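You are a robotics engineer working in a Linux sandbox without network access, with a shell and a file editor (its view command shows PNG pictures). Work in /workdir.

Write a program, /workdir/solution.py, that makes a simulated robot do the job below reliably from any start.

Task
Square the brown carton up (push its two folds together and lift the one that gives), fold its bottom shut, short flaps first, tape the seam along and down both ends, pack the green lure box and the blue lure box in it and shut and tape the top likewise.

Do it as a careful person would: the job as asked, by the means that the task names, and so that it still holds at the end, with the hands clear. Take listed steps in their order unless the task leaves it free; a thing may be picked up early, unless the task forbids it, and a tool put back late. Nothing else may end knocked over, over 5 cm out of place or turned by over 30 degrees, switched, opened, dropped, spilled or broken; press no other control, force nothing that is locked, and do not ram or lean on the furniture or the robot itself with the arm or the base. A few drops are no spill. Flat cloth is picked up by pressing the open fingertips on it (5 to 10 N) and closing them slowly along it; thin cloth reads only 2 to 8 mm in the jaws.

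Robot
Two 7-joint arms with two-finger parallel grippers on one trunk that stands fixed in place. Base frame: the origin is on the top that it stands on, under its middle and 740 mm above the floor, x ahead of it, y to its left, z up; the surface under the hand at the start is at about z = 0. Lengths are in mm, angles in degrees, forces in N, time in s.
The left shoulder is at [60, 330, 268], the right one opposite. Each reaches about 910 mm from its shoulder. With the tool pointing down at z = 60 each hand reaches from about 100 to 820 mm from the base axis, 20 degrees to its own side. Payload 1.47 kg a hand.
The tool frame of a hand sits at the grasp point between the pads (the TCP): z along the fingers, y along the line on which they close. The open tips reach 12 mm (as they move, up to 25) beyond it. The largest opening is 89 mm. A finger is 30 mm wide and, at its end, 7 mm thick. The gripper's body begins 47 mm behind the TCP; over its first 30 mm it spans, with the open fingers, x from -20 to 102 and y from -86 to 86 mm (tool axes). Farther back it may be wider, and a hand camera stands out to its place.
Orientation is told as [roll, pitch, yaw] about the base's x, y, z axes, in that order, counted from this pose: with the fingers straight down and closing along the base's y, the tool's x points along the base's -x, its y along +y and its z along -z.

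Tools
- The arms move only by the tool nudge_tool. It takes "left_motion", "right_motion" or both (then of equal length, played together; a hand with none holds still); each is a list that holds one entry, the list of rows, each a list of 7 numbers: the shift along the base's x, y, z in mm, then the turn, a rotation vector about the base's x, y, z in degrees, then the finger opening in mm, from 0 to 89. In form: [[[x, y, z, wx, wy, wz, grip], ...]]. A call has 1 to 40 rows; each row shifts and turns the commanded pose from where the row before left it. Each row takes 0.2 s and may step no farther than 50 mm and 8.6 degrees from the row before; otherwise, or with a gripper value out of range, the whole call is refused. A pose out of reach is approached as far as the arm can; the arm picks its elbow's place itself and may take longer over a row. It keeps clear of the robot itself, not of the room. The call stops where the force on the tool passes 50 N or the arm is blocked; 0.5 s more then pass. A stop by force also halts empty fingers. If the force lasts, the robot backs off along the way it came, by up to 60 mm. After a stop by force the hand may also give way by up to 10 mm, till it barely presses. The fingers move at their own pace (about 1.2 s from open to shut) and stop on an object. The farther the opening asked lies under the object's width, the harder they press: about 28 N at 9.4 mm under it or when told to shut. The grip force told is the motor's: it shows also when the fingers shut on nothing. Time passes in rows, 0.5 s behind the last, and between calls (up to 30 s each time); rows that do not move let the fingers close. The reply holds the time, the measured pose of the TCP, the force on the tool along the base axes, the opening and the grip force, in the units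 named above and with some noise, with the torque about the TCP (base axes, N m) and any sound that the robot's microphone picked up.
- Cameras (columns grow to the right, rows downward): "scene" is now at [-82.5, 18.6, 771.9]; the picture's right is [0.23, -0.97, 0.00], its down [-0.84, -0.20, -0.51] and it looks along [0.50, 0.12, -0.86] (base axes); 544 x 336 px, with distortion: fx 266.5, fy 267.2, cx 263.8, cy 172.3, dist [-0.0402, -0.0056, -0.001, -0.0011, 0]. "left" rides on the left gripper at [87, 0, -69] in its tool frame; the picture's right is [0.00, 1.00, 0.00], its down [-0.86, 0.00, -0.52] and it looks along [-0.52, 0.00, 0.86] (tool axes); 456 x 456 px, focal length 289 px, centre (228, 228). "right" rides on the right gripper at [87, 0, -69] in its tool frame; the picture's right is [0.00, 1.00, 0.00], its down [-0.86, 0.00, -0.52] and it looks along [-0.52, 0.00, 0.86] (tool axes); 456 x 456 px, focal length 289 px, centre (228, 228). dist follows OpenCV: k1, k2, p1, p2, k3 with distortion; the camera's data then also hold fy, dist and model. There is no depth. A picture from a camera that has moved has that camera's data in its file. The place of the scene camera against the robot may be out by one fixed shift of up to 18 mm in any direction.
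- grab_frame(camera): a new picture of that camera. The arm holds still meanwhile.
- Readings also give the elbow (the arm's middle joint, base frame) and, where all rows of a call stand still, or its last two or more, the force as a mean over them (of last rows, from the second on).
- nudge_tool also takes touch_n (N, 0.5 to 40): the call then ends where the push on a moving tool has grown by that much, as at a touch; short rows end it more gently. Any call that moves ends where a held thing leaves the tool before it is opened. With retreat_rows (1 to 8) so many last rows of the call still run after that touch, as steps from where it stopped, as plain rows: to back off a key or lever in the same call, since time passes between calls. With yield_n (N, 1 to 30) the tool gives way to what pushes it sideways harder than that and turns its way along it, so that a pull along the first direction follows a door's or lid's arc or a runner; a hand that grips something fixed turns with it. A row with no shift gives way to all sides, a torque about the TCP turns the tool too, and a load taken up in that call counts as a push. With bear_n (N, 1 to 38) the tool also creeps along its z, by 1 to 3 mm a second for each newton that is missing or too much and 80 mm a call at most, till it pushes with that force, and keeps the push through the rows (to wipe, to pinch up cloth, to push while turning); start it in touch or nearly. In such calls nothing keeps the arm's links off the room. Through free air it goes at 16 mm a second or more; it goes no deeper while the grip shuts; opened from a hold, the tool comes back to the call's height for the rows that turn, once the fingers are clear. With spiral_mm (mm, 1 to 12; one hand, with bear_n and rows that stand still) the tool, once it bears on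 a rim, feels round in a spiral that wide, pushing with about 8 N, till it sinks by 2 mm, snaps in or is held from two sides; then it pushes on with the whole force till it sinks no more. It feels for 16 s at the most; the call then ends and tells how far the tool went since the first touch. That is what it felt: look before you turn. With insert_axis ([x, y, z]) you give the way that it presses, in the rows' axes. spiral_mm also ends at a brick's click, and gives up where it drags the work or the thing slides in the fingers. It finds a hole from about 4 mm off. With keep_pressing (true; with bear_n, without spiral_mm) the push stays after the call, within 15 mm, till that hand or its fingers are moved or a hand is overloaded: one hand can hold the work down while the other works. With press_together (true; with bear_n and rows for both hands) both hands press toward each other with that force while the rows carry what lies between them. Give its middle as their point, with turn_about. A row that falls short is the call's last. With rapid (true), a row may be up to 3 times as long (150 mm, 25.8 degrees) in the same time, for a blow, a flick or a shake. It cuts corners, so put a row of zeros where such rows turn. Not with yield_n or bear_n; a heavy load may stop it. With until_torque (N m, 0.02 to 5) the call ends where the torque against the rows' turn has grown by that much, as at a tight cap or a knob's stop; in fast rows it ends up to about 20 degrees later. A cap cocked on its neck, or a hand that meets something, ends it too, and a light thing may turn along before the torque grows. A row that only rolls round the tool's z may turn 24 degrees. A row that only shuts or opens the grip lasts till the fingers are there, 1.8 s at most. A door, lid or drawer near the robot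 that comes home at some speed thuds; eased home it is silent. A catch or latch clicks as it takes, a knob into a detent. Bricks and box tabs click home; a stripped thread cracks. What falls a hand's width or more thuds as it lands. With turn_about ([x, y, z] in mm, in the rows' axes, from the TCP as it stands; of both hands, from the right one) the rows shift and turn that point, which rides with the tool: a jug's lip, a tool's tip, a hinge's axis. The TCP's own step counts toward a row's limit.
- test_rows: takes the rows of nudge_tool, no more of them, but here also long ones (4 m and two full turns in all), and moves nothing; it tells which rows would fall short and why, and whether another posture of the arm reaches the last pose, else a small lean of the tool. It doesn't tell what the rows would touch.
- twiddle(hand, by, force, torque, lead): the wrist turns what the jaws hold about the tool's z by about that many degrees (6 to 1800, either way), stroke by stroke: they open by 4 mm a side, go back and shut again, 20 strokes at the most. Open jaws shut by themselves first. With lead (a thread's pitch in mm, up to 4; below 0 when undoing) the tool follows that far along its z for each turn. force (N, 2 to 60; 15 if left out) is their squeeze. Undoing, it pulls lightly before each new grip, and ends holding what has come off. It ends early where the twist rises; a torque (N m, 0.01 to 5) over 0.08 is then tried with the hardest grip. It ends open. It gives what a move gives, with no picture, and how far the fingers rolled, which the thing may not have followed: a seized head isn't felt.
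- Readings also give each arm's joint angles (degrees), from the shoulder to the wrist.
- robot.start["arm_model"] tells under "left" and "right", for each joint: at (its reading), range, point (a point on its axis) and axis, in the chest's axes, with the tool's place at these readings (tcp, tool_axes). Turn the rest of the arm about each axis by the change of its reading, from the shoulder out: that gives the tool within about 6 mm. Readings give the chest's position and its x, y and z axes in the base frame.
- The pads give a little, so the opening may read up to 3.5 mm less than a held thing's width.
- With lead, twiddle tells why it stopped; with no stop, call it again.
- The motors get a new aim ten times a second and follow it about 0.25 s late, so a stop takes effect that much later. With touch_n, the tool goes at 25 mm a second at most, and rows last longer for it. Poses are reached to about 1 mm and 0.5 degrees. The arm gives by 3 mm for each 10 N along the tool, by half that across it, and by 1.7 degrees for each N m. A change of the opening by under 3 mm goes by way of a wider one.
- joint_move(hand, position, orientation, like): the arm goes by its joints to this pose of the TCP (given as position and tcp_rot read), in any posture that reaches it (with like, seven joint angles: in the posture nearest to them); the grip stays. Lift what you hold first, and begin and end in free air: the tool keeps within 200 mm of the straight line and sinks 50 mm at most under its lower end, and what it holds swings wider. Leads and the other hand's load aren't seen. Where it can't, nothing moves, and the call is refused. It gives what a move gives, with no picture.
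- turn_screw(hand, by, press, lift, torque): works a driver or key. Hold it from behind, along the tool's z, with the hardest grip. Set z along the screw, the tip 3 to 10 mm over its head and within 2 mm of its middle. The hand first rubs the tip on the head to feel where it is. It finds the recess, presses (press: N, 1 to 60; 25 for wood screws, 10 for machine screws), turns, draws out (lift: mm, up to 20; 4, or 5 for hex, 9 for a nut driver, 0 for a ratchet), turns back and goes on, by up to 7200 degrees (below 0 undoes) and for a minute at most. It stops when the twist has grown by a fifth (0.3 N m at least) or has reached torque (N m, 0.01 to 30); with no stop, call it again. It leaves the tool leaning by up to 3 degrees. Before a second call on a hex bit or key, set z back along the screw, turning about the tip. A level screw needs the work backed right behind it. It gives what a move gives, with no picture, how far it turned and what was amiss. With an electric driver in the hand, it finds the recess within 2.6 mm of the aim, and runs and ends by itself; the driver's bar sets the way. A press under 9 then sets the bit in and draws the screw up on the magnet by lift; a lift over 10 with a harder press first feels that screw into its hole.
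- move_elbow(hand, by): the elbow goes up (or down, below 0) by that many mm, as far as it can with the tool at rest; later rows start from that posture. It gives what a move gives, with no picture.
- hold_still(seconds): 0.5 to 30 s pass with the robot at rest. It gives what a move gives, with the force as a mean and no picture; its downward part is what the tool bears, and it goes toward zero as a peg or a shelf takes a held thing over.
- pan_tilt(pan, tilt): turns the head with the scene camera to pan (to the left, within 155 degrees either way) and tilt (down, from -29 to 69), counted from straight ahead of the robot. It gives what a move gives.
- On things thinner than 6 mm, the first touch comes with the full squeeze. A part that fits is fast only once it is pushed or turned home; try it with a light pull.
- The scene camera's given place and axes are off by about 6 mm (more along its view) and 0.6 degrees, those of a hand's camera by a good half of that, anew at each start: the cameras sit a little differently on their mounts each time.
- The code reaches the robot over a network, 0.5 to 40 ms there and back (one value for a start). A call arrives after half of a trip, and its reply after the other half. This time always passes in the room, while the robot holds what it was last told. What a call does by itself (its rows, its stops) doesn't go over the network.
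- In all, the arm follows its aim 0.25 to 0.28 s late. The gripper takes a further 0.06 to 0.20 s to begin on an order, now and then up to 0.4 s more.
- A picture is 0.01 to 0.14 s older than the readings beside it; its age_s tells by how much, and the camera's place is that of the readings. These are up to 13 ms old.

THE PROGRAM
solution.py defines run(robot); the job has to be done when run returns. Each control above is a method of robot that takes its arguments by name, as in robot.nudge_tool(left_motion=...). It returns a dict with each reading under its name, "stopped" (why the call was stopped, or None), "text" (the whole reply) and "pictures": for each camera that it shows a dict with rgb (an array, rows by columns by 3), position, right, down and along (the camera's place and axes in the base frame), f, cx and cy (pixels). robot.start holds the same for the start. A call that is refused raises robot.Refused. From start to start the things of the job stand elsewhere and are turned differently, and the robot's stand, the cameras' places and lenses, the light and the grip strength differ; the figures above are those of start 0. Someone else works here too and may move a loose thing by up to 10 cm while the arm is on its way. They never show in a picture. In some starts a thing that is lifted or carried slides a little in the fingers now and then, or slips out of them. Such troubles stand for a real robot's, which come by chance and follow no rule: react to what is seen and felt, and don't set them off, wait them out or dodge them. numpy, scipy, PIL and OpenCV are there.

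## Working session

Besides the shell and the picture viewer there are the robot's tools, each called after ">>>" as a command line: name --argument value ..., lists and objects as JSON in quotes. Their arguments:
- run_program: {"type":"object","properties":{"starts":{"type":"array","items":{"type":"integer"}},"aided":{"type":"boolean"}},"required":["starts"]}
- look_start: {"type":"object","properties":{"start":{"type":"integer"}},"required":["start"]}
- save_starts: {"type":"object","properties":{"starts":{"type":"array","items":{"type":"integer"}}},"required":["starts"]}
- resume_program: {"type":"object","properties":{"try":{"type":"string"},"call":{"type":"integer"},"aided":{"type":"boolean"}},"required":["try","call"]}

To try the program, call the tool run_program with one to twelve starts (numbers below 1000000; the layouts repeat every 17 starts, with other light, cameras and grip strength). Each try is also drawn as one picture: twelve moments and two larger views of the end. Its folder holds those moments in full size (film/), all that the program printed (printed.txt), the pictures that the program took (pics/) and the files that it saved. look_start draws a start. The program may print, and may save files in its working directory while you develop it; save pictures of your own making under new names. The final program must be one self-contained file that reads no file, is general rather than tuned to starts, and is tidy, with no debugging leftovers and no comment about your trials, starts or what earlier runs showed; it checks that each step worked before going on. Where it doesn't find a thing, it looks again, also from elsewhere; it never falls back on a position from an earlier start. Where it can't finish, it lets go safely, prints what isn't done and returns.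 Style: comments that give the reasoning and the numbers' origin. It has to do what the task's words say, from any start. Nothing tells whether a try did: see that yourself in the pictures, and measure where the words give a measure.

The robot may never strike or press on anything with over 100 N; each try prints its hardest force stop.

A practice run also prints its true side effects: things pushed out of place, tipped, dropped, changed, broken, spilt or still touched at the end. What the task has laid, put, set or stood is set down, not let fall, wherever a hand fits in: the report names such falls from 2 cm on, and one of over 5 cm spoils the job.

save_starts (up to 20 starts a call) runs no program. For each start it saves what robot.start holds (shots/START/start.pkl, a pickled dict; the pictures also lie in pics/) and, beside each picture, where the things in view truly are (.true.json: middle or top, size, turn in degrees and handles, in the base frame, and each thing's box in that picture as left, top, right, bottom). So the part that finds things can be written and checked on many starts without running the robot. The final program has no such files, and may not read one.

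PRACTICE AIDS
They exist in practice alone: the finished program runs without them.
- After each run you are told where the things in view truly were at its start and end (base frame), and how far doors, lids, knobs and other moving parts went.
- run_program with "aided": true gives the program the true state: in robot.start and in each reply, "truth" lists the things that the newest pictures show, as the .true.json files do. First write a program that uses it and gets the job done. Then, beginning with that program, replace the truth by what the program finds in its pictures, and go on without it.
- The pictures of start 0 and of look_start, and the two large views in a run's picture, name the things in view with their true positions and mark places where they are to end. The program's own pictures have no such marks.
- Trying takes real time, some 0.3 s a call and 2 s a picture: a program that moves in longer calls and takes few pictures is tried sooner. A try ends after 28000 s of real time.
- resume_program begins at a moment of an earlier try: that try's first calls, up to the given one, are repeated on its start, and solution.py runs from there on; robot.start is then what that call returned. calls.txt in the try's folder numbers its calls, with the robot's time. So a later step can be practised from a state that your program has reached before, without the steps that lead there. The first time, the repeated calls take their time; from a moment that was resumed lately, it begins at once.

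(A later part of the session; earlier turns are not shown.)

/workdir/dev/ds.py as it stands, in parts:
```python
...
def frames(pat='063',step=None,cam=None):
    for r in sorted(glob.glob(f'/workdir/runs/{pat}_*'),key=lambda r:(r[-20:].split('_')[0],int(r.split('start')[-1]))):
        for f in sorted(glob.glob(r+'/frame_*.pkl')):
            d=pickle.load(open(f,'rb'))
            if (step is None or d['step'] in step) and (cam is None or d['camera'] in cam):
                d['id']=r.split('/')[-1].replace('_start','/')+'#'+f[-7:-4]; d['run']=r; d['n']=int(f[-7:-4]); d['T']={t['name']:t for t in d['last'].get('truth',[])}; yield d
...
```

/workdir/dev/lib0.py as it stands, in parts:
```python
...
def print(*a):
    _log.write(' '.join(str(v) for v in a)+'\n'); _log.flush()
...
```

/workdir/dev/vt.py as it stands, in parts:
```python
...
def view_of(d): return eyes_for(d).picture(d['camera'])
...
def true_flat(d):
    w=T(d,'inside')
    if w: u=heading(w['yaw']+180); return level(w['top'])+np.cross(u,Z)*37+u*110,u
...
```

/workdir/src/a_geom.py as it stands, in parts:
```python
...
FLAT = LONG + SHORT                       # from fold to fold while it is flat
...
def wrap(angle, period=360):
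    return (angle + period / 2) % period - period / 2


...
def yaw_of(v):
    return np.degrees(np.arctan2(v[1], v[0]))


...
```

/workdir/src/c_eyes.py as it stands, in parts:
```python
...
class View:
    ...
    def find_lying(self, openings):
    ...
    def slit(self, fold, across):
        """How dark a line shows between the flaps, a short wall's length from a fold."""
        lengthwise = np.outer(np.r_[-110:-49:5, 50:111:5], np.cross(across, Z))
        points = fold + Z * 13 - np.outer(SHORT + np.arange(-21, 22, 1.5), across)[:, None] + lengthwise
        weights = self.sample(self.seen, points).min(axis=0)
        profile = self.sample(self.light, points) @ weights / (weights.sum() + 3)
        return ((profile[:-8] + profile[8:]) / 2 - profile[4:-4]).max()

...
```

```bash
cd /workdir; sed -n 340,670p src/d_job.py
```

```text
            raise Trouble('the flaps are not in the fingers')
        if skew:
            rig.move({hand: way(hand, found, beyond) for hand in HANDS})
            rig.wait(20)
        rig.move({hand: way(hand, beyond if skew else found, square) for hand in HANDS})
        rig.set_grip(left=50, right=50)
        rig.move({hand: [shifted(rig.pose[hand], Z * 80)] for hand in HANDS})
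        rig.things['carton'] = Carton(WORK_PLACE, Y, HALF_OPEN).block(2 * HALF_OPEN)
        self.rest(RIGHT, LEFT)

    # ----- the flaps -----

    def fold_pair(self, carton, outward, lean, opening, radius, angle, back):
        """Fold two facing flaps at once, so that the pushes cancel and the light carton stays put."""
        rig = self.rig

        def at(hand, angle):
            return carton.on_flap(outward[hand], upright(outward[hand], lean), angle, radius, opening)

        rig.set_grip(left=opening, right=opening)
        for hand in (RIGHT, LEFT):
            rig.travel(hand, [shifted(at(hand, 0), outward[hand] * 20 + Z * 70), at(hand, 0), at(hand, angle)])
        rig.move({hand: [shifted(at(hand, 0), outward[hand] * 15)]
                  + [at(hand, a) for a in np.arange(0, angle + 1, 6)] for hand in HANDS})
        rig.wait(3)
        if min(np.linalg.norm(rig.force(hand)) for hand in HANDS) < 2:
            raise Trouble('a hand has missed its flap')
        rig.move({hand: [at(hand, a) for a in np.linspace(angle, back, 8)]
                  + [shifted(at(hand, back), outward[hand] * 30 + Z * 100)] for hand in HANDS})

    def fold_short_flaps(self):
        """Creases give back 65 degrees, and the long flaps jam on short ones that stand up by over 5."""
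        carton = self.eyes.standing(HALF_OPEN)
        self.fold_pair(carton, {LEFT: carton.along, RIGHT: -carton.along}, 12, 0, 60, 150, 65)
        self.rest(RIGHT, LEFT)

    def fold_long_flaps(self):
        carton = self.eyes.standing(HALF_OPEN)
        self.fold_pair(carton, {LEFT: -carton.ahead, RIGHT: carton.ahead}, 14, 60, 52, 78, 35)
        self.rest(RIGHT, LEFT)

    def fold_top(self):
        """The goods leave no room to fold the short flaps past flat, so they spring up again unless
        the left hand holds them down until the far long flap lies over them."""
        rig = self.rig
        carton = self.eyes.standing(HALF_SHUT)
        along, ahead = carton.along, carton.ahead

        def holder(angle):      # its left finger folds the left flap; at the end its right one is on the other
            tips = carton.at(-10, (LONG + CARD) / 2 - 64 * sin(angle) - 44.5 + 2 * cos(angle),
                             carton.waist + SHORT_CREASE + 64 * cos(angle) + 2 * sin(angle))
            return on_tips(tips, upright(ahead, -20), 89)

        def short(angle):
            return carton.on_flap(-along, upright(-along, 30), angle, 62, aside=35)

        def far(angle):
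            return carton.on_flap(ahead, upright(ahead, 28), angle, 64, aside=-70)

        def near(angle):
            return carton.on_flap(-ahead, upright(-ahead, 14), angle, 52, 60, aside=-70)

        rig.set_grip(left=89, right=0)
        rig.travel(LEFT, [shifted(holder(0), along * 15 + Z * 80), holder(0), holder(97)])
        rig.travel(RIGHT, [shifted(short(0), Z * 80 - along * 20), short(0), short(97)])
        rig.move({LEFT: [shifted(holder(0), along * 15)] + [holder(a) for a in np.linspace(0, 45, 9)],
                  RIGHT: [shifted(short(0), -along * 15)] + [short(a) for a in np.linspace(0, 45, 9)]})
        rig.go(RIGHT, *[short(a) for a in np.linspace(50, 93, 9)])
        rig.go(LEFT, *[holder(a) for a in np.linspace(50, 93, 9)])
        rig.go(RIGHT, shifted(short(93), Z * 25 - along * 10), shifted(short(93), Z * 140 - along * 70), step=25)
        rig.press(LEFT, -Z, HOLD_FORCE, 3, 30)
        self.eyes.debug()
        rig.travel(RIGHT, [shifted(far(0), ahead * 20 + Z * 70), far(0), far(50)], mind_other=False)
        rig.go(RIGHT, shifted(far(0), ahead * 15), *[far(a) for a in np.linspace(0, 54, 10)])
        self.eyes.debug()
        rig.go(LEFT, shifted(rig.pose[LEFT], Z * 20 - ahead * 7), shifted(rig.pose[LEFT], Z * 110 - ahead * 35 + along * 40), step=15)
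        rig.go(RIGHT, *[far(a) for a in np.linspace(60, 88, 6)])
        rig.press(RIGHT, -Z, HOLD_FORCE, 3, 20)
        self.eyes.debug()
        rig.set_grip(left=60)
        rig.travel(LEFT, [shifted(near(0), Z * 70 - ahead * 25), near(0), near(78)], mind_other=False)
        rig.go(LEFT, shifted(near(0), -ahead * 20), *[near(a) for a in np.linspace(0, 78, 14)])
        rig.wait(3)
        self.eyes.debug()
        rig.move({hand: [flap(a) for a in np.linspace(78, 35, 8)] + [shifted(flap(35), outward * 20 + Z * 100)]
                  for hand, flap, outward in ((LEFT, near, -ahead), (RIGHT, far, ahead))})
        self.rest(RIGHT, LEFT)

    # ----- taping -----

    def reach_gun(self, way_for, opening):
        """Hover at the first of the poses that way_for gives for the gun's place, and look again from there."""
        rig = self.rig
        place = self.eyes.gun()
        rig.set_grip(right=opening)
        rig.travel(RIGHT, way_for(*place))
        seen = self.eyes.gun()
        if np.linalg.norm(seen[0] - place[0]) > 25 or seen[1] @ place[1] < cos(12):
            raise Trouble('the tape gun is not where it was')
        if self.gun_home is None:
            self.gun_home = seen
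        return seen

    def slide_gun(self, goal):
        """Draw the gun over the bench by its knob, which the fingers can pinch from any side."""
        rig = self.rig

        def way_for(origin, forward, turn):
            start, end = (on_tips(at + gun_axes(to) @ ROLL_AT + Z * ROLL_TOP, upright(rot(Z, turn) @ to), 40)
                          for at, to in ((origin, forward), goal))
            return [shifted(start, Z * 70), start, end, shifted(end, Z * 50)]

        place = self.eyes.gun()
        turn = max(range(-150, 181, 30), key=lambda turn: min(rig.margin(RIGHT, way_for(*place, turn)), 30) - abs(turn) / 30)
        _, start, end, _ = way_for(*self.reach_gun(lambda *place: way_for(*place, turn), 50), turn)
        rig.go(RIGHT, shifted(start, Z * 14))
        if not rig.go(RIGHT, shifted(start, -Z * 8), step=2, touch_n=3):
            raise Trouble('the fingers did not meet the tape gun')
        rig.shift(RIGHT, Z * 1.5)       # the tips reach farther as they shut
        rig.set_grip(right=0)
        if abs(rig.width(RIGHT) - 2 * KNOB_RADIUS) > 5:
            raise Trouble('the knob of the tape gun is not in the fingers')
        rig.go(RIGHT, (level(end[0], rig.pose[RIGHT][0][2]), end[1]), step=10)
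        rig.set_grip(right=50)
        rig.shift(RIGHT, Z * 70)
        self.rest(RIGHT)

    def take_gun(self):
        """The fingers slant by 40 degrees along the handle, so that the wrist is above the gun while taping."""
        rig = self.rig

        def way_for(origin, forward):
            grasp = origin + gun_axes(forward) @ GUN_GRASP, upright(forward, -40)
            return [shifted(backed_off(grasp, 45), Z * 45), backed_off(grasp, 45), grasp, shifted(grasp, GUN_LIFT)]

        origin, forward = self.eyes.gun()
        if rig.margin(RIGHT, way_for(origin, forward)) < 12 or origin[0] > 300:
            self.slide_gun(GUN_STATION)
        place = self.reach_gun(way_for, 60)
        _, before, grasp, lifted = way_for(*place)
        rig.go(RIGHT, before)
        if rig.go(RIGHT, grasp, step=5, touch_n=6):
            raise Trouble('the fingers landed on the tape gun')
        rig.set_grip(right=0)
        if abs(rig.width(RIGHT) - HANDLE_SIZE[1]) > 4:
            raise Trouble('the tape gun is not in the fingers')
        del rig.things['gun']
        axes = upright(X, -40).T
        self.hold_gun(-axes @ GUN_GRASP, axes)
        self.put_back = lambda: rig.holds(RIGHT) and self.return_gun(*place)
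        rig.go(RIGHT, lifted, step=25, settle=4)
        self.hold_gun(*self.eyes.held_gun(*self.gun_in_hand))      # its weight turns it in the fingers

    def hold_gun(self, origin, axes):
        self.gun_in_hand = origin, axes
        self.rig.load[RIGHT] = np.array([[*(origin + axes @ vec(*at)), radius] for *at, radius in GUN_BALLS])

    def return_gun(self, place, forward):
        rig = self.rig
        self.hold_gun(*self.eyes.held_gun(*self.gun_in_hand))
        origin, axes = self.gun_in_hand
        tool = gun_axes(forward) @ axes.T
        end = place - tool @ origin, tool
        rig.travel(RIGHT, [shifted(end, GUN_LIFT), shifted(end, Z * 20), end, backed_off(end, 45)])
        rig.go(RIGHT, shifted(end, Z * 20), step=30)
        if not rig.shift(RIGHT, -Z * 45, step=3, touch_n=5):
            raise Trouble('the tape gun found no ground')
        self.put_back, rig.load[RIGHT] = None, NO_LOAD
        rig.set_grip(right=55)
        rig.go(RIGHT, backed_off(rig.pose[RIGHT], 40), shifted(backed_off(rig.pose[RIGHT], 45), Z * 50), step=25)
        self.rest(RIGHT)

    def tidy_gun(self):
        for _ in range(3):
            origin, forward = self.eyes.gun()
            if np.linalg.norm(origin - self.gun_home[0]) < 25 and forward @ self.gun_home[1] > cos(15):
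                return
            self.slide_gun(self.gun_home)
        raise Trouble('the tape gun is not back in its place')

    def roller_at(self, point, way, rise):
        """The right hand's pose for the roller's middle at a point, the handle risen so far from the way ahead."""
        forward, axle = -way * cos(rise) - Z * sin(rise), np.cross(Z, way)
        gun = np.column_stack([forward, np.cross(axle, forward), axle])
        origin, axes = self.gun_in_hand
        tool = gun @ axes.T
        return point - tool @ (origin + axes @ ROLLER_AT), tool

    def tape(self, waist):
        """A short piece first tacks the long flaps down, so that the left hand can get off the seam.
        Then one strip runs up the left end, along the seam and down the right end."""
        rig = self.rig
        self.take_gun()
        carton = self.eyes.standing(waist)
        way, top, out = -carton.along, carton.top, END + ROLLER_RADIUS

        def gun(along, height, rise):
            return self.roller_at(carton.at(0, along, top + height), way, rise)

        def back():
            return [gun(-100, 60, 45), gun(END, 45, 60), gun(out + 20, 10, 82), gun(out + 10, -TAIL, 92)]

        def roll(by, count, push, stiffness):
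            rig.press(RIGHT, push, ROLLER_FORCE, stiffness, 30, free)
            for _ in range(count):
                rig.shift(RIGHT, by / count, step=6, settle=2)
                rig.press(RIGHT, push, ROLLER_FORCE, stiffness, 12, free)

        def shutting(angle):
            """A fingertip on each long flap, 50 from its crease."""
            opening = min(SHORT - 100 * sin(angle), 89)
            return on_tips(carton.at(0, 80, top + 50 * cos(angle)), upright(carton.along, 14), opening), opening

        rig.set_grip(left=89)
        rig.travel(LEFT, [shifted(shutting(0)[0], Z * 60), shutting(90)[0]])
        for angle in (30, 45, 57, 70, 85):
            pose, opening = shutting(angle)
            rig.go(LEFT, pose, grip=opening, step=8)
        rig.press(LEFT, -Z, HOLD_FORCE, 3, 30)
        self.eyes.debug()
        rig.travel(RIGHT, [gun(-70, 90, 45), gun(-10, 12, 45), gun(-190, 80, 45)] + back() + [
            gun(out, 15, 80), gun(-END, 12, 45), gun(-out, -TAIL, 40), gun(-out - 110, 110, 40)], mind_other=False)
        rig.go(RIGHT, gun(-10, 22, 45), step=25)
        free = self.tare(RIGHT)
        roll(way * 90, 2, -Z, 1.8)
        rig.go(RIGHT, gun(-110, 30, 45), gun(-190, 80, 45), step=20)
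        rig.shift(LEFT, Z * 60, step=20)
        self.eyes.debug()

        # Now the left hand bears on the near flap's crease, where the gun passes it.
        rig.things['carton'] = carton.block(top)
        hold = on_tips(carton.at(-66, 20, top), upright(-carton.ahead, 28), 89)
        rig.set_grip(left=89)
        rig.travel(LEFT, [shifted(hold, Z * 60), hold])
        rig.go(LEFT, shifted(hold, Z * 3), step=15)
        rig.press(LEFT, -Z, HOLD_FORCE, 3, 30)
        self.hold_gun(*self.eyes.held_gun(*self.gun_in_hand))
        rig.go(RIGHT, *back(), step=30)
        free = self.tare(RIGHT)
        roll(Z * (TAIL - 12), 2, way, 1.2)
        self.eyes.debug()
        # Round each corner the roller is lifted off, for it would jam on the step between wall and flaps.
        rig.go(RIGHT, gun(out + 4, -12, 92), gun(out + 4, 18, 80), gun(END - 17, 18, 55), step=12)
        roll(way * (2 * END - 30), 5, -Z, 1.9)
        self.eyes.debug()
        rig.go(RIGHT, gun(13 - END, 18, 50), gun(-out - 4, 18, 40), gun(-out - 4, -13, 40), step=12)
        roll(-Z * (TAIL - 13), 2, -way, 1.7)
        self.eyes.debug()
        # Drawn off the wall, the tape parts on the blade.
        rig.go(RIGHT, gun(-out - 30, -TAIL, 40), gun(-out - 80, 70 - TAIL, 40), gun(-out - 110, 110, 40), step=20)
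        rig.go(LEFT, shifted(hold, Z * 30), shifted(hold, Z * 80), step=20)
        self.rest(LEFT)
        self.put_back()
        self.eyes.gun()

    # ----- turning over and packing -----

    def turn_over(self):
        """Squeeze the end walls between the fingertips and roll the carton toward the robot."""
        rig = self.rig
        carton = self.eyes.standing(HALF_OPEN)
        squeeze = {LEFT: 0., RIGHT: 0.}

        def at(hand, t, gap=0.):
            # The wrists stay above and ahead of the fingertips all the way, so the hands tilt over
            # from one edge of their tips to the other.
            yaw = rot(Z, wrap(90 - yaw_of(carton.along)) * t)
            inward, up = -SIDE[hand] * (yaw @ carton.along), yaw @ rot(carton.along, 20 - 180 * t) @ Z
            tilt = np.interp(t, (0, .42, 1), (45, 0, -38))
            axes, edge = attitude(inward * cos(tilt) - up * sin(tilt), -up), 15 * np.sign(tilt)
            middle = carton.middle + (WORK_PLACE - carton.middle) * t + X * 50 * sin(180 * t)
            middle[2] = np.interp(t, (0, .15, .5, .8, 1), (HALF_OPEN, 155, 185, 140, HALF_SHUT + 10))
            touch = middle - inward * (END + gap - squeeze[hand]) + up * edge
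            return touch - axes @ vec(-edge, 0, tip_length(60)), axes

        def keep_squeeze(t):
            for _ in range(10):
                missing = 14 - sum(SIDE[hand] * rig.force(hand)[1] for hand in HANDS) / 2
                if abs(missing) < 2.5:
                    return
                for hand in HANDS:
                    squeeze[hand] += np.clip(missing / 5, -2, 2)
                rig.move({hand: [at(hand, t)] for hand in HANDS}, settle=2)
            raise Trouble('the hands find no hold on the carton')

        rig.set_grip(left=60, right=60)
        for hand in HANDS:
            rig.travel(hand, [shifted(at(hand, 0, 40), Z * 80)] + [at(hand, t) for t in np.linspace(0, 1, 13)])
        rig.move({hand: [at(hand, 0, 25), at(hand, 0, 4)] for hand in HANDS}, step=20)
        rig.move({hand: [at(hand, 0)] for hand in HANDS}, step=2, settle=2)
        keep_squeeze(0)
        for leg in np.linspace(0, 1, 31)[1:].reshape(6, 5):
            rig.move({hand: [at(hand, t) for t in leg] for hand in HANDS}, step=15, settle=2)
            self.eyes.debug()
            keep_squeeze(leg[-1])
        free = sum(rig.force(hand)[2] for hand in HANDS)
        for _ in range(12):
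            rig.move({hand: [shifted(rig.pose[hand], -Z * 2)] for hand in HANDS}, settle=3)
            if sum(rig.force(hand)[2] for hand in HANDS) > free + 3:
                break
        rig.move({hand: [shifted(rig.pose[hand], Y * SIDE[hand] * 20), shifted(rig.pose[hand], vec(0, SIDE[hand] * 40, 130))]
                  for hand in HANDS}, step=20)
        rig.things['carton'] = Carton(WORK_PLACE, Y, HALF_SHUT).block(HALF_SHUT + HALF_OPEN)
        self.rest(RIGHT, LEFT)

    def pack(self, name):
        """The knuckles are as wide as the carton, and would lift it on their way out. So the hand goes
        in turned by 30 degrees, which leaves 4 mm on each side, and one box lies on the other."""
        for _ in range(2):
            carton = self.eyes.standing(HALF_SHUT)
            height = 2 * CARD + LURE_BOX[2] * (LURES.index(name) + .5)
            goals = [(carton.at(0, -6 * sign, height), rot(Z, 30) @ carton.along * sign) for sign in (1, -1)]
            plan = self.plan_lure(name, goals, 190, (0,))
            if plan[0] > 5:
                return self.carry_lure(name, plan, 190, 56)
            self.set_aside(name, [])
        raise Trouble(f'no hand can take the {name} lure box upright')

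    def steps(self):
        return [('look over the bench', self.survey), ('make room', self.make_room),
                ('slide the carton into place', self.place_flat), ('set the head camera', self.aim_camera),
                ('square the carton up', self.square_up), ('stand it bottom up', self.stand_up),
                ('set it square', self.set_square), ('fold the short bottom flaps', self.fold_short_flaps),
                ('fold the long bottom flaps', self.fold_long_flaps), ('tape the bottom', lambda: self.tape(HALF_OPEN)),
                ('turn the carton over', self.turn_over), ('pack the green lure box', lambda: self.pack('green')),
                ('pack the blue lure box', lambda: self.pack('blue')), ('fold the top', self.fold_top),
                ('tape the top', lambda: self.tape(HALF_SHUT)), ('put the tape gun back', self.tidy_gun)]
```

```bash
cd /workdir/dev; for f in b harness.py truth_eyes.py ds.py vt.py sm pr mv.py; do echo "=== $f"; cat $f; done; nproc; free -g; df -h /workdir | tail -1
```

```text
=== b
#!/bin/bash
# b first last call0 [extra files]: build solution.py
cd /workdir; f=$1; l=$2; c=$3; shift 3
( cat src/a_geom.py src/b_arm.py ${EYES:-dev/truth_eyes.py} src/d_job.py dev/harness.py; for x in "$@"; do cat dev/$x; done; echo "FIRST,LAST,CALL0=$f,$l,$c" ) > solution.py; python3 -m py_compile solution.py && echo ok
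=== harness.py

_log=open('log.txt','w')
np.set_printoptions(precision=1,suppress=True,linewidth=220)
def log(*a):
    _log.write(' '.join(f'{v:.1f}' if isinstance(v,float) else str(v) for v in a)+'\n'); _log.flush()
_N=[0];_STEP=[0]
_call=Rig.call
def _logged(self,control,**k):
    n=len(self.sounds); r=_call(self,control,**k); _N[0]+=1
    if control=='grab_frame':
        import pickle
        pickle.dump(dict(camera=k['camera'],pic=r['pictures'][k['camera']],last={a:b for a,b in self.last.items() if a not in('pictures','text')},step=_STEP[0]),open(f'frame_{_N[0]:03d}.pkl','wb'))
    else:
        hs=[h for h in HANDS if h+'_motion' in k or k.get('hand')==h]
        log(f"#{_N[0]} {r['time_s']:.0f}s",control[:5],*[f"{h[0].upper()} {np.round(self.measured(h)[0]).astype(int)} F{self.force(h)} w{self.width(h)}"+(f" g{self.last[h+'_grip_force']:.0f}" if self.opening[h]==0 else '')+(f" q{self.posture(h).astype(int)}" if control=='joint_move' else '') for h in hs],
            {a:b for a,b in k.items() if a in('touch_n','bear_n')} or '',*self.sounds[n:],'' if not r['stopped'] else 'STOP '+r['stopped'][11:75], '')
        if 'out of reach' in r['text']: log('   !!',[l for l in r['text'].split('\n') if 'out of reach' in l],self.posture(LEFT),self.posture(RIGHT))
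    return r
Rig.call=_logged
def run(robot):
    import pickle,traceback
    if 'arm_model' not in robot.start or 'chest position' not in robot.start:
        d=pickle.load(open('/workdir/shots/7/start.pkl','rb'))
        for k in('arm_model','chest position'): robot.start.setdefault(k,d[k])
    _N[0]=CALL0
    job=Job(robot)
    try:
        if FIRST: prepare(job)
        for i,(name,step) in enumerate(job.steps()):
            if FIRST<=i<=LAST: 
                log('=====',i,name,'call',_N[0]); _STEP[0]=i
                for attempt in range(5):
                    try: step(); break
                    except Trouble as t:
                        log('TROUBLE',t,[f.line[:60] for f in traceback.extract_tb(t.__traceback__)[1:3]]); job.eyes.debug(); job.let_go()
                else: break
        log('===== end call',_N[0])
    except Exception:
        log(*[l for l in traceback.format_exc().split('\n') if '~~' not in l and '^^' not in l and 'File' not in l][-7:]); job.eyes.debug()
def prepare(job):
    e=job.eyes; e.look(); job.gun_home=GUN_STATION
    for f in(lambda:e.lure('green',look=0),lambda:e.lure('blue',look=0),lambda:e.gun(0)):
        try: f()
        except StopIteration: pass
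    for h in HANDS:
        if job.rig.last[h+'_grip_force']>10: job.rig.opening[h]=0
=== truth_eyes.py

class Eyes:
    """dev: everything from the truth"""
    def __init__(s,rig): s.rig=rig; s.mem={}
    def look(s,cam='scene'):
        s.rig.call('grab_frame',camera=cam); s.mem={k:v for k,v in s.mem.items() if 'carton' not in k}
        for t in s.rig.last.get('truth',[]): s.mem[t['name']]=t
    def T(s,key): return next(t for n,t in s.mem.items() if n.endswith(key))
    def survey(s):
        s.look()
        s.look(RIGHT); s.look(LEFT); s.look()
        for n in LURES: s.lure(n,look=0)
        s.gun(0); s.flat(0)
    def picture(s,cam): s.look(cam)
    def calibrate(s,views): s.look()
    def held_gun(s,origin,axes):
        s.look(RIGHT); t=s.T('tape gun'); tcp,R=s.rig.measured(RIGHT); c=R.T@(vec(*t['centre'])-tcp)
        if 'handles' not in t: log('  no handle',t); return origin,axes
        h=R.T@(vec(*t['handles'][0])-tcp); a=unit((c-h)*vec(1,0,1)); b=upright(X,-40).T[:,1]; A=np.column_stack([a,b,np.cross(a,b)])
        o=c-A@vec(0,0,29); log('  held beta',np.degrees(np.arctan2(a[2],a[0])),'grasp',-A.T@o); return o,A
    def lure(s,name,hand=None,look=1):
        if look: s.look(hand or 'scene')
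        t=s.T(name+' lure box'); m,a=vec(*t['centre']),heading(t['yaw']); s.rig.things[name]=lure_block(m,a); return m,a
    def gun(s,look=1):
        if look: s.look(RIGHT)
        t=s.T('tape gun'); a=heading(t['yaw']); c=level(t['centre'])
        s.rig.things['gun']=(c+Z*29,np.column_stack([a,np.cross(Z,a),Z]),vec(154,63,29)); return c,a
    def flat(s,look=1):
        if look: s.look()
        w=s.T('inside'); u=heading(w['yaw']+180); f=level(w['top'])+np.cross(u,Z)*37+u*(110 if s.theta() is None or s.theta()<10 else 115.5)
        s.rig.things['carton']=flat_block(f,u); return f,u
    def lying(s):
        f,u=s.flat(); th=s.theta() or 2.
        log('lying',f,yaw_of(u),th)
        if th>10: b=flat_block(f,u); s.rig.things['carton']=(b[0]+Z*55,b[1],b[2]+Z*55)
        return f,u,th
    def theta(s):
        for k,f in (('back wall',lambda a:180-a),('left wall',lambda a:a),('right wall',lambda a:a)):
            for n,t in s.mem.items():
                if n.endswith(k): return f(t['now'])
    def standing(s,waist,skewed=False):
        s.look(); s.brief(); th=s.theta() or 90
        f=s.mem.get('brown carton'); 
        if f: u=heading(f['yaw']); u*=np.sign(u[1]); a=np.cross(u,Z); m=level(f['centre'])+(a*sin(th)-u*cos(th))*77*(1 if waist>100 else -1)
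        else:
            f=s.T('inside'); u=heading(f['yaw']); u*=np.sign(u[1]); a=np.cross(u,Z); m=level(f['top'])-a*77+(a*sin(th)-u*cos(th))*77
        c=Carton(m,u,waist,90-th if skewed else 0)
        s.rig.things['carton']=c.block(waist+HALF_OPEN); log('standing',c.middle,yaw_of(u),90.-th); return c
    def brief(s):
        out=[]
        for t in s.rig.last.get('truth',[]):
            n=t['name']
            if 'brown carton ' in n and 'now' in t:
                if 'left wall' in n or 'right wall' in n or (abs(t['now'])<4 and 'flap' in n): continue
                n=''.join(w[0] for w in n.replace('brown carton ','').split())
                out.append(f"{n}:{t['now']}"+(f"@{[int(v) for v in t['centre']]}".replace(' ','') if n in('bw','lw') else ''))
            elif 'inside' in n: out.append(f"in@{t['top']}y{t['yaw']}".replace(' ',''))
            elif n=='brown carton' or ('lure' in n and np.linalg.norm(vec(*t['centre'])[:2]-WORK_PLACE[:2])<120): out.append(f"{n[:5]}@{[int(v) for v in t['centre']]}y{t['yaw']}t{t['tilt']}".replace(' ',''))
        log('  T',' '.join(sorted(out)))
    def debug(s):
        s.look(); s.brief()
=== ds.py
import glob,pickle,numpy as np,cv2,re
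def frames(pat='063',step=None,cam=None):
    for r in sorted(glob.glob(f'/workdir/runs/{pat}_*'),key=lambda r:(r[-20:].split('_')[0],int(r.split('start')[-1]))):
        for f in sorted(glob.glob(r+'/frame_*.pkl')):
            d=pickle.load(open(f,'rb'))
            if (step is None or d['step'] in step) and (cam is None or d['camera'] in cam):
                d['id']=r.split('/')[-1].replace('_start','/')+'#'+f[-7:-4]; d['run']=r; d['n']=int(f[-7:-4]); d['T']={t['name']:t for t in d['last'].get('truth',[])}; yield d
def show(ims,cols,out='/workdir/v/a.png'):
    H=max(i.shape[0] for i in ims);W=max(i.shape[1] for i in ims)
    ims=[cv2.copyMakeBorder(i if i.ndim==3 else cv2.cvtColor(i,8),0,H-i.shape[0],0,W-i.shape[1],0) for i in ims]
    while len(ims)%cols: ims.append(ims[0]*0)
    cv2.imwrite(out,np.vstack([np.hstack(ims[i:i+cols]) for i in range(0,len(ims),cols)])[:,:,::-1])
def tag(im,t): return cv2.putText(np.ascontiguousarray(im),t,(3,12),0,.45,(255,255,0))
def big(im,s): return cv2.resize(im,None,fx=s,fy=s,interpolation=cv2.INTER_CUBIC if s>1 else cv2.INTER_AREA)
=== vt.py
import sys,time
from ds import *
exec(''.join(open('/workdir/src/'+f).read() for f in('a_geom.py','b_arm.py','c_eyes.py')))
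np.set_printoptions(precision=1,suppress=True,linewidth=200)
class R:
    def __init__(s,d): s.start=d['last']; s.d=d
    def grab_frame(s,camera): return dict(s.d['last'],text='',pictures={s.d['camera']:s.d['pic']})
_E={}
def eyes_for(d):
    if d['run'] not in _E: _E[d['run']]=Eyes(Rig(R(d)))
    e=_E[d['run']]; e.rig.robot.d=d; e.rig.last=dict(d['last']); return e
def view_of(d): return eyes_for(d).picture(d['camera'])
def overlay(v,d,solids=(),layer=None,S=3,box=None):
    rgb=d['pic']['rgb']
    if 'dist' in d['pic']: rgb=cv2.undistort(rgb,np.vstack([np.column_stack([np.diag(v.focal), v.centre - .5]), Z]),vec(*d['pic']['dist']))
    im=cv2.resize(rgb,tuple((v.size*S).tolist()),interpolation=cv2.INTER_CUBIC).astype(np.float32)*1.3
    if layer is not None: im=im*.45+cv2.resize(layer,tuple((v.size*S).tolist()),interpolation=0)[...,None]*vec(120,120,120)
    im[...,2]+=cv2.resize(1-v.seen,tuple((v.size*S).tolist()),interpolation=0)*90
    im=np.clip(im,0,255).astype(np.uint8)
    for s in solids: cv2.polylines(im,[cv2.convexHull(((v.project(s)*S-.5)*16).astype(np.int32))],True,(0,255,0),1,cv2.LINE_AA,4)
    if box: im=im[box[1]*S:box[3]*S,box[0]*S:box[2]*S]
    return tag(im,d['id'])
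def T(d,key): return next((t for n,t in d['T'].items() if n.endswith(key)),None)
def true_flat(d):
    w=T(d,'inside')
    if w: u=heading(w['yaw']+180); return level(w['top'])+np.cross(u,Z)*37+u*110,u
def true_standing(d,waist):
    th=90
    for k,f in (('back wall',lambda a:180-a),('left wall',lambda a:a),('right wall',lambda a:a)):
        if T(d,k): th=f(T(d,k)['now'])
    f=d['T'].get('brown carton')
    if f: u=heading(f['yaw']); u*=np.sign(u[1]); a=np.cross(u,Z); return level(f['centre'])+(a*sin(th)-u*cos(th))*76*(1 if waist>100 else -1),yaw_of(u),90-th
    f=T(d,'inside')
    if f: u=heading(f['yaw']); u*=np.sign(u[1]); return level(f['top']),yaw_of(u),90-th
=== sm
#!/bin/bash
# summary of a batch's troubles
cd /workdir/runs; b=${1:-$(ls | sort | tail -1 | cut -c1-3)}
for d in $(ls -d ${b}_* | sort -V); do echo -n "$d: "; awk '/^=====/{s=$2} /^#/{c=$1} /TROUBLE|Traceback/{t=substr($0,9,'${W:-70}'); if(t!=p) printf "\n    [%s %s] %s",s,c,t; else printf " (again)"; p=t} /thud|snap|crack/{ } END{print ""}' $d/log.txt; done
=== pr
#!/bin/bash
# print latest run's printed.txt
d=$(ls -d /workdir/runs/* | sort | tail -${N:-1} | head -1); echo $d; cut -c1-${W:-230} $d/log.txt; tail -3 $d/printed.txt | cut -c1-200
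=== mv.py
import glob,pickle,sys,numpy as np
for r in sorted(glob.glob(f'/workdir/runs/{sys.argv[1]}_*')):
    last={}; out=[]
    for f in sorted(glob.glob(r+'/frame_*.pkl')):
        d=pickle.load(open(f,'rb'))
        for t in d['last'].get('truth',[]):
            n=t['name']
            if not('lure' in n or 'gun' in n or 'inside' in n or 'leaflet' in n or 'basket' in n): continue
            if 'inside' in n and d['step'] in(2,3,5,6,7,10,11): last.pop(n,None); continue
            p=np.array(t.get('centre',t.get('top')))
            if n in last and p[2]<35+200*('inside' in n) and last[n][2]<35+200*('inside' in n) and np.linalg.norm(p-last[n])>12 and not(p[1]<0 and 'lure' in n): out.append(f"{n.split()[-1 if 'lure' not in n else 0]}@{d['step']}#{f[-7:-4]}:{last[n][:2].astype(int)}>{p[:2].astype(int)}")
            last[n]=p
    print(r[-10:],*out)
2
               total        used        free      shared  buff/cache   available
Mem:               3           0           3           0           0           3
Swap:              0           0           0
/dev/vda        252G  2.5G   79G   3% /
```

```bash
cd /workdir/dev; cat > t1.py <<'E'
from vt import *
n=0
for d in frames('063',step=(0,1,2,3,4),cam=('scene','left')):
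    tr=true_flat(d)
    if tr is None: continue
    v=view_of(d)
    t0=time.process_time(); s,r=v.find_lying((2,)); dt=time.process_time()-t0
    if r is None: print(d['id'],d['step'],d['camera'],'none'); continue
    f,u,o=r
    if d['step'] in (0,3) or s<.9 or abs(wrap(yaw_of(u)-yaw_of(tr[1])))>3:
        print(d['id'],d['step'],d['camera'],f'{s:.2f}',(f-tr[0])[:2],f'{wrap(yaw_of(u)-yaw_of(tr[1])):.1f} slit {v.slit(f,u):.3f} {v.slit(f-u*FLAT,-u):.3f} t{dt:.1f}')
E
python3 t1.py 2>&1 | head -150
```

```text
063/10#004 0 scene 0.94 [  0.7 -13.1] 1.0 slit 0.231 0.003 t0.8
063/10#006 0 left none
063/10#007 0 scene 0.94 [  0.7 -13.1] 1.0 slit 0.229 0.006 t0.8
063/10#037 3 scene 0.94 [  5.6 -11.6] 0.8 slit 0.273 0.002 t1.0
063/10#039 3 left 0.94 [ 1.5 -0.3] -0.0 slit 0.975 0.008 t0.5
063/10#041 3 left 0.93 [-0.4 -2. ] 0.1 slit 0.553 0.008 t0.5
063/10#044 3 scene 0.94 [  5.8 -11.6] 0.7 slit 0.248 0.002 t0.8
063/11#004 0 scene 0.94 [ -9.1 -10.6] 0.3 slit 0.264 0.003 t0.8
063/11#006 0 left none
063/11#007 0 scene 0.94 [ -9.  -10.8] 0.3 slit 0.260 0.002 t0.8
063/11#037 3 scene 0.94 [ -3.3 -10.1] -0.3 slit 0.159 0.005 t0.7
063/11#039 3 left 0.98 [-5.6 -1.3] 0.6 slit 0.785 0.012 t0.5
063/11#041 3 left 0.98 [0.4 3.7] 0.4 slit 0.379 0.009 t0.5
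063/11#044 3 scene 0.94 [ -3.3 -10.1] -0.3 slit 0.159 0.003 t0.7
063/12#005 0 scene 0.95 [-16.4  -5.7] -1.8 slit 0.347 0.002 t0.7
063/12#007 0 left none
063/12#008 0 scene 0.95 [-16.4  -5.8] -1.7 slit 0.354 0.005 t0.7
063/12#015 1 left none
063/12#037 3 scene 0.92 [-12.4 -10. ] -1.6 slit 0.435 0.005 t0.8
063/12#039 3 left 0.95 [-3.7  1.1] 0.1 slit 0.851 0.009 t0.5
063/12#041 3 left 0.95 [3.7 1.5] -0.1 slit 0.368 0.011 t0.5
063/12#044 3 scene 0.92 [-13. -10.] -1.4 slit 0.431 0.006 t0.7
063/0#005 0 scene 0.97 [20.5 20.9] -0.1 slit 0.859 0.008 t0.7
063/0#007 0 left none
063/0#008 0 scene 0.97 [20.6 20.9] -0.1 slit 0.845 0.011 t0.7
063/0#072 3 scene 0.96 [22.1 20.4] -0.2 slit 0.464 0.008 t0.6
063/0#074 3 left 0.96 [-3.9  0.6] 0.6 slit 0.976 0.007 t0.5
063/0#076 3 left 0.96 [ 2.6 -0.9] 0.7 slit 0.398 0.006 t0.5
063/0#079 3 scene 0.96 [22.1 20.5] -0.1 slit 0.472 0.009 t0.7
063/1#005 0 scene 0.92 [-5.   6.7] 0.7 slit 0.558 0.002 t0.7
063/1#007 0 left none
063/1#008 0 scene 0.92 [-4.6  7.1] 0.6 slit 0.568 0.002 t0.8
063/1#015 1 left none
063/1#044 3 scene 0.92 [-4.8  7.4] 0.3 slit 0.335 0.007 t0.7
063/1#046 3 left 0.97 [-3.5 -1.5] 0.5 slit 0.905 0.004 t0.5
063/1#048 3 left 0.96 [4.4 1.5] 0.4 slit 0.374 0.007 t0.5
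063/1#051 3 scene 0.92 [-4.8  7.3] 0.3 slit 0.356 0.006 t0.7
063/2#004 0 scene 0.91 [  1.2 -15.5] 0.8 slit 0.494 0.002 t0.7
063/2#006 0 left none
063/2#007 0 scene 0.91 [  0.4 -15.8] 1.1 slit 0.488 0.002 t0.7
063/2#056 3 scene 0.92 [ 2.1 -7.9] 1.1 slit 0.529 0.005 t0.8
063/2#058 3 left 0.90 [-7.2 -0.6] 0.2 slit 1.034 0.005 t0.5
063/2#060 3 left 0.88 [ 2.8 -0.4] 0.3 slit 0.493 0.008 t0.5
063/2#063 3 scene 0.91 [ 1.2 -7.9] 1.4 slit 0.510 0.003 t0.7
063/3#004 0 scene 0.93 [-2.5 -6. ] 0.0 slit 0.410 0.010 t0.7
063/3#006 0 left none
063/3#007 0 scene 0.93 [-2.6 -5.7] 0.0 slit 0.399 0.009 t0.7
063/3#055 3 scene 0.93 [ 0.3 -2.5] 0.1 slit 0.586 0.006 t0.7
063/3#057 3 left 0.93 [-7.5 -0.6] 0.4 slit 0.866 0.002 t0.5
063/3#059 3 left 0.93 [6.1 3.3] 0.1 slit 0.399 0.007 t0.5
063/3#062 3 scene 0.93 [ 0.2 -2.5] 0.1 slit 0.608 0.005 t0.8
063/4#004 0 scene 0.93 [ 6.  -0.2] -0.9 slit 0.392 0.004 t0.6
063/4#006 0 left none
063/4#007 0 scene 0.93 [ 5.7 -0.3] -0.8 slit 0.405 0.002 t0.7
063/4#037 3 scene 0.93 [2.4 0.9] -0.1 slit 0.235 0.006 t0.7
063/4#039 3 left 0.93 [-2.6 -1.3] 0.3 slit 0.949 0.008 t0.6
063/4#041 3 left 0.93 [3.8 0.1] -0.0 slit 0.494 0.010 t0.6
063/4#044 3 scene 0.93 [1.7 0.8] 0.1 slit 0.237 0.006 t0.7
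063/5#004 0 scene 0.94 [-7.3  8.2] -0.1 slit 0.333 0.003 t0.8
063/5#006 0 left none
063/5#007 0 scene 0.94 [-8.3  7.6] 0.2 slit 0.331 0.002 t0.8
063/5#037 3 scene 0.93 [-2.4 10.9] -0.8 slit 0.110 0.005 t0.7
063/5#039 3 left 0.96 [2.3 6.1] 0.1 slit 0.824 0.009 t0.5
063/5#041 3 left 0.96 [ 1.2 -5.8] -0.1 slit 0.390 0.007 t0.5
063/5#044 3 scene 0.93 [-2.8 10.9] -0.7 slit 0.113 0.002 t0.8
063/6#004 0 scene 0.95 [12.5  1.3] 0.3 slit 0.349 0.004 t0.7
063/6#006 0 left none
063/6#007 0 scene 0.95 [12.7  1.3] 0.2 slit 0.340 0.002 t0.7
063/6#014 1 left 0.97 [ 119.8 -118. ] -88.6 slit 0.077 0.000 t0.7
063/6#036 3 scene 0.94 [14.7  3.2] 0.1 slit 0.381 0.005 t0.7
063/6#038 3 left 0.97 [-3.8 -2. ] 0.7 slit 0.920 0.011 t0.5
063/6#040 3 left 0.96 [-3.2 -2.5] 0.7 slit 0.475 0.010 t0.5
063/6#043 3 scene 0.94 [15.  3.] 0.1 slit 0.401 0.004 t0.7
063/8#004 0 scene 0.95 [-17.1 -13.8] -1.2 slit 0.432 0.002 t0.7
063/8#006 0 left none
063/8#007 0 scene 0.94 [-17.9 -14.4] -0.9 slit 0.495 0.003 t0.7
063/8#033 1 left none
063/8#055 3 scene 0.93 [-18.2 -13.7] 0.5 slit 0.269 0.003 t0.7
063/8#057 3 left 0.91 [0.6 3.7] 0.0 slit 1.092 0.007 t0.5
063/8#059 3 left 0.91 [-3.7  1.2] 0.2 slit 0.546 0.007 t0.5
063/8#061 3 scene 0.93 [-18.2 -13.7] 0.5 slit 0.260 0.006 t0.7
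063/9#004 0 scene 0.93 [ -1.6 -10.7] -0.4 slit 0.313 0.004 t0.9
063/9#006 0 left none
063/9#007 0 scene 0.93 [ -1.5 -10.8] -0.5 slit 0.307 0.004 t0.8
063/9#037 3 scene 0.92 [ 3.1 -6.1] -0.8 slit 0.496 0.004 t0.8
063/9#039 3 left 0.94 [-7.3 -3.2] -0.2 slit 0.761 0.009 t0.6
063/9#041 3 left 0.93 [3.8 0.2] -0.3 slit 0.430 0.008 t0.6
063/9#044 3 scene 0.92 [ 3.3 -6.2] -0.9 slit 0.481 0.004 t0.7
```

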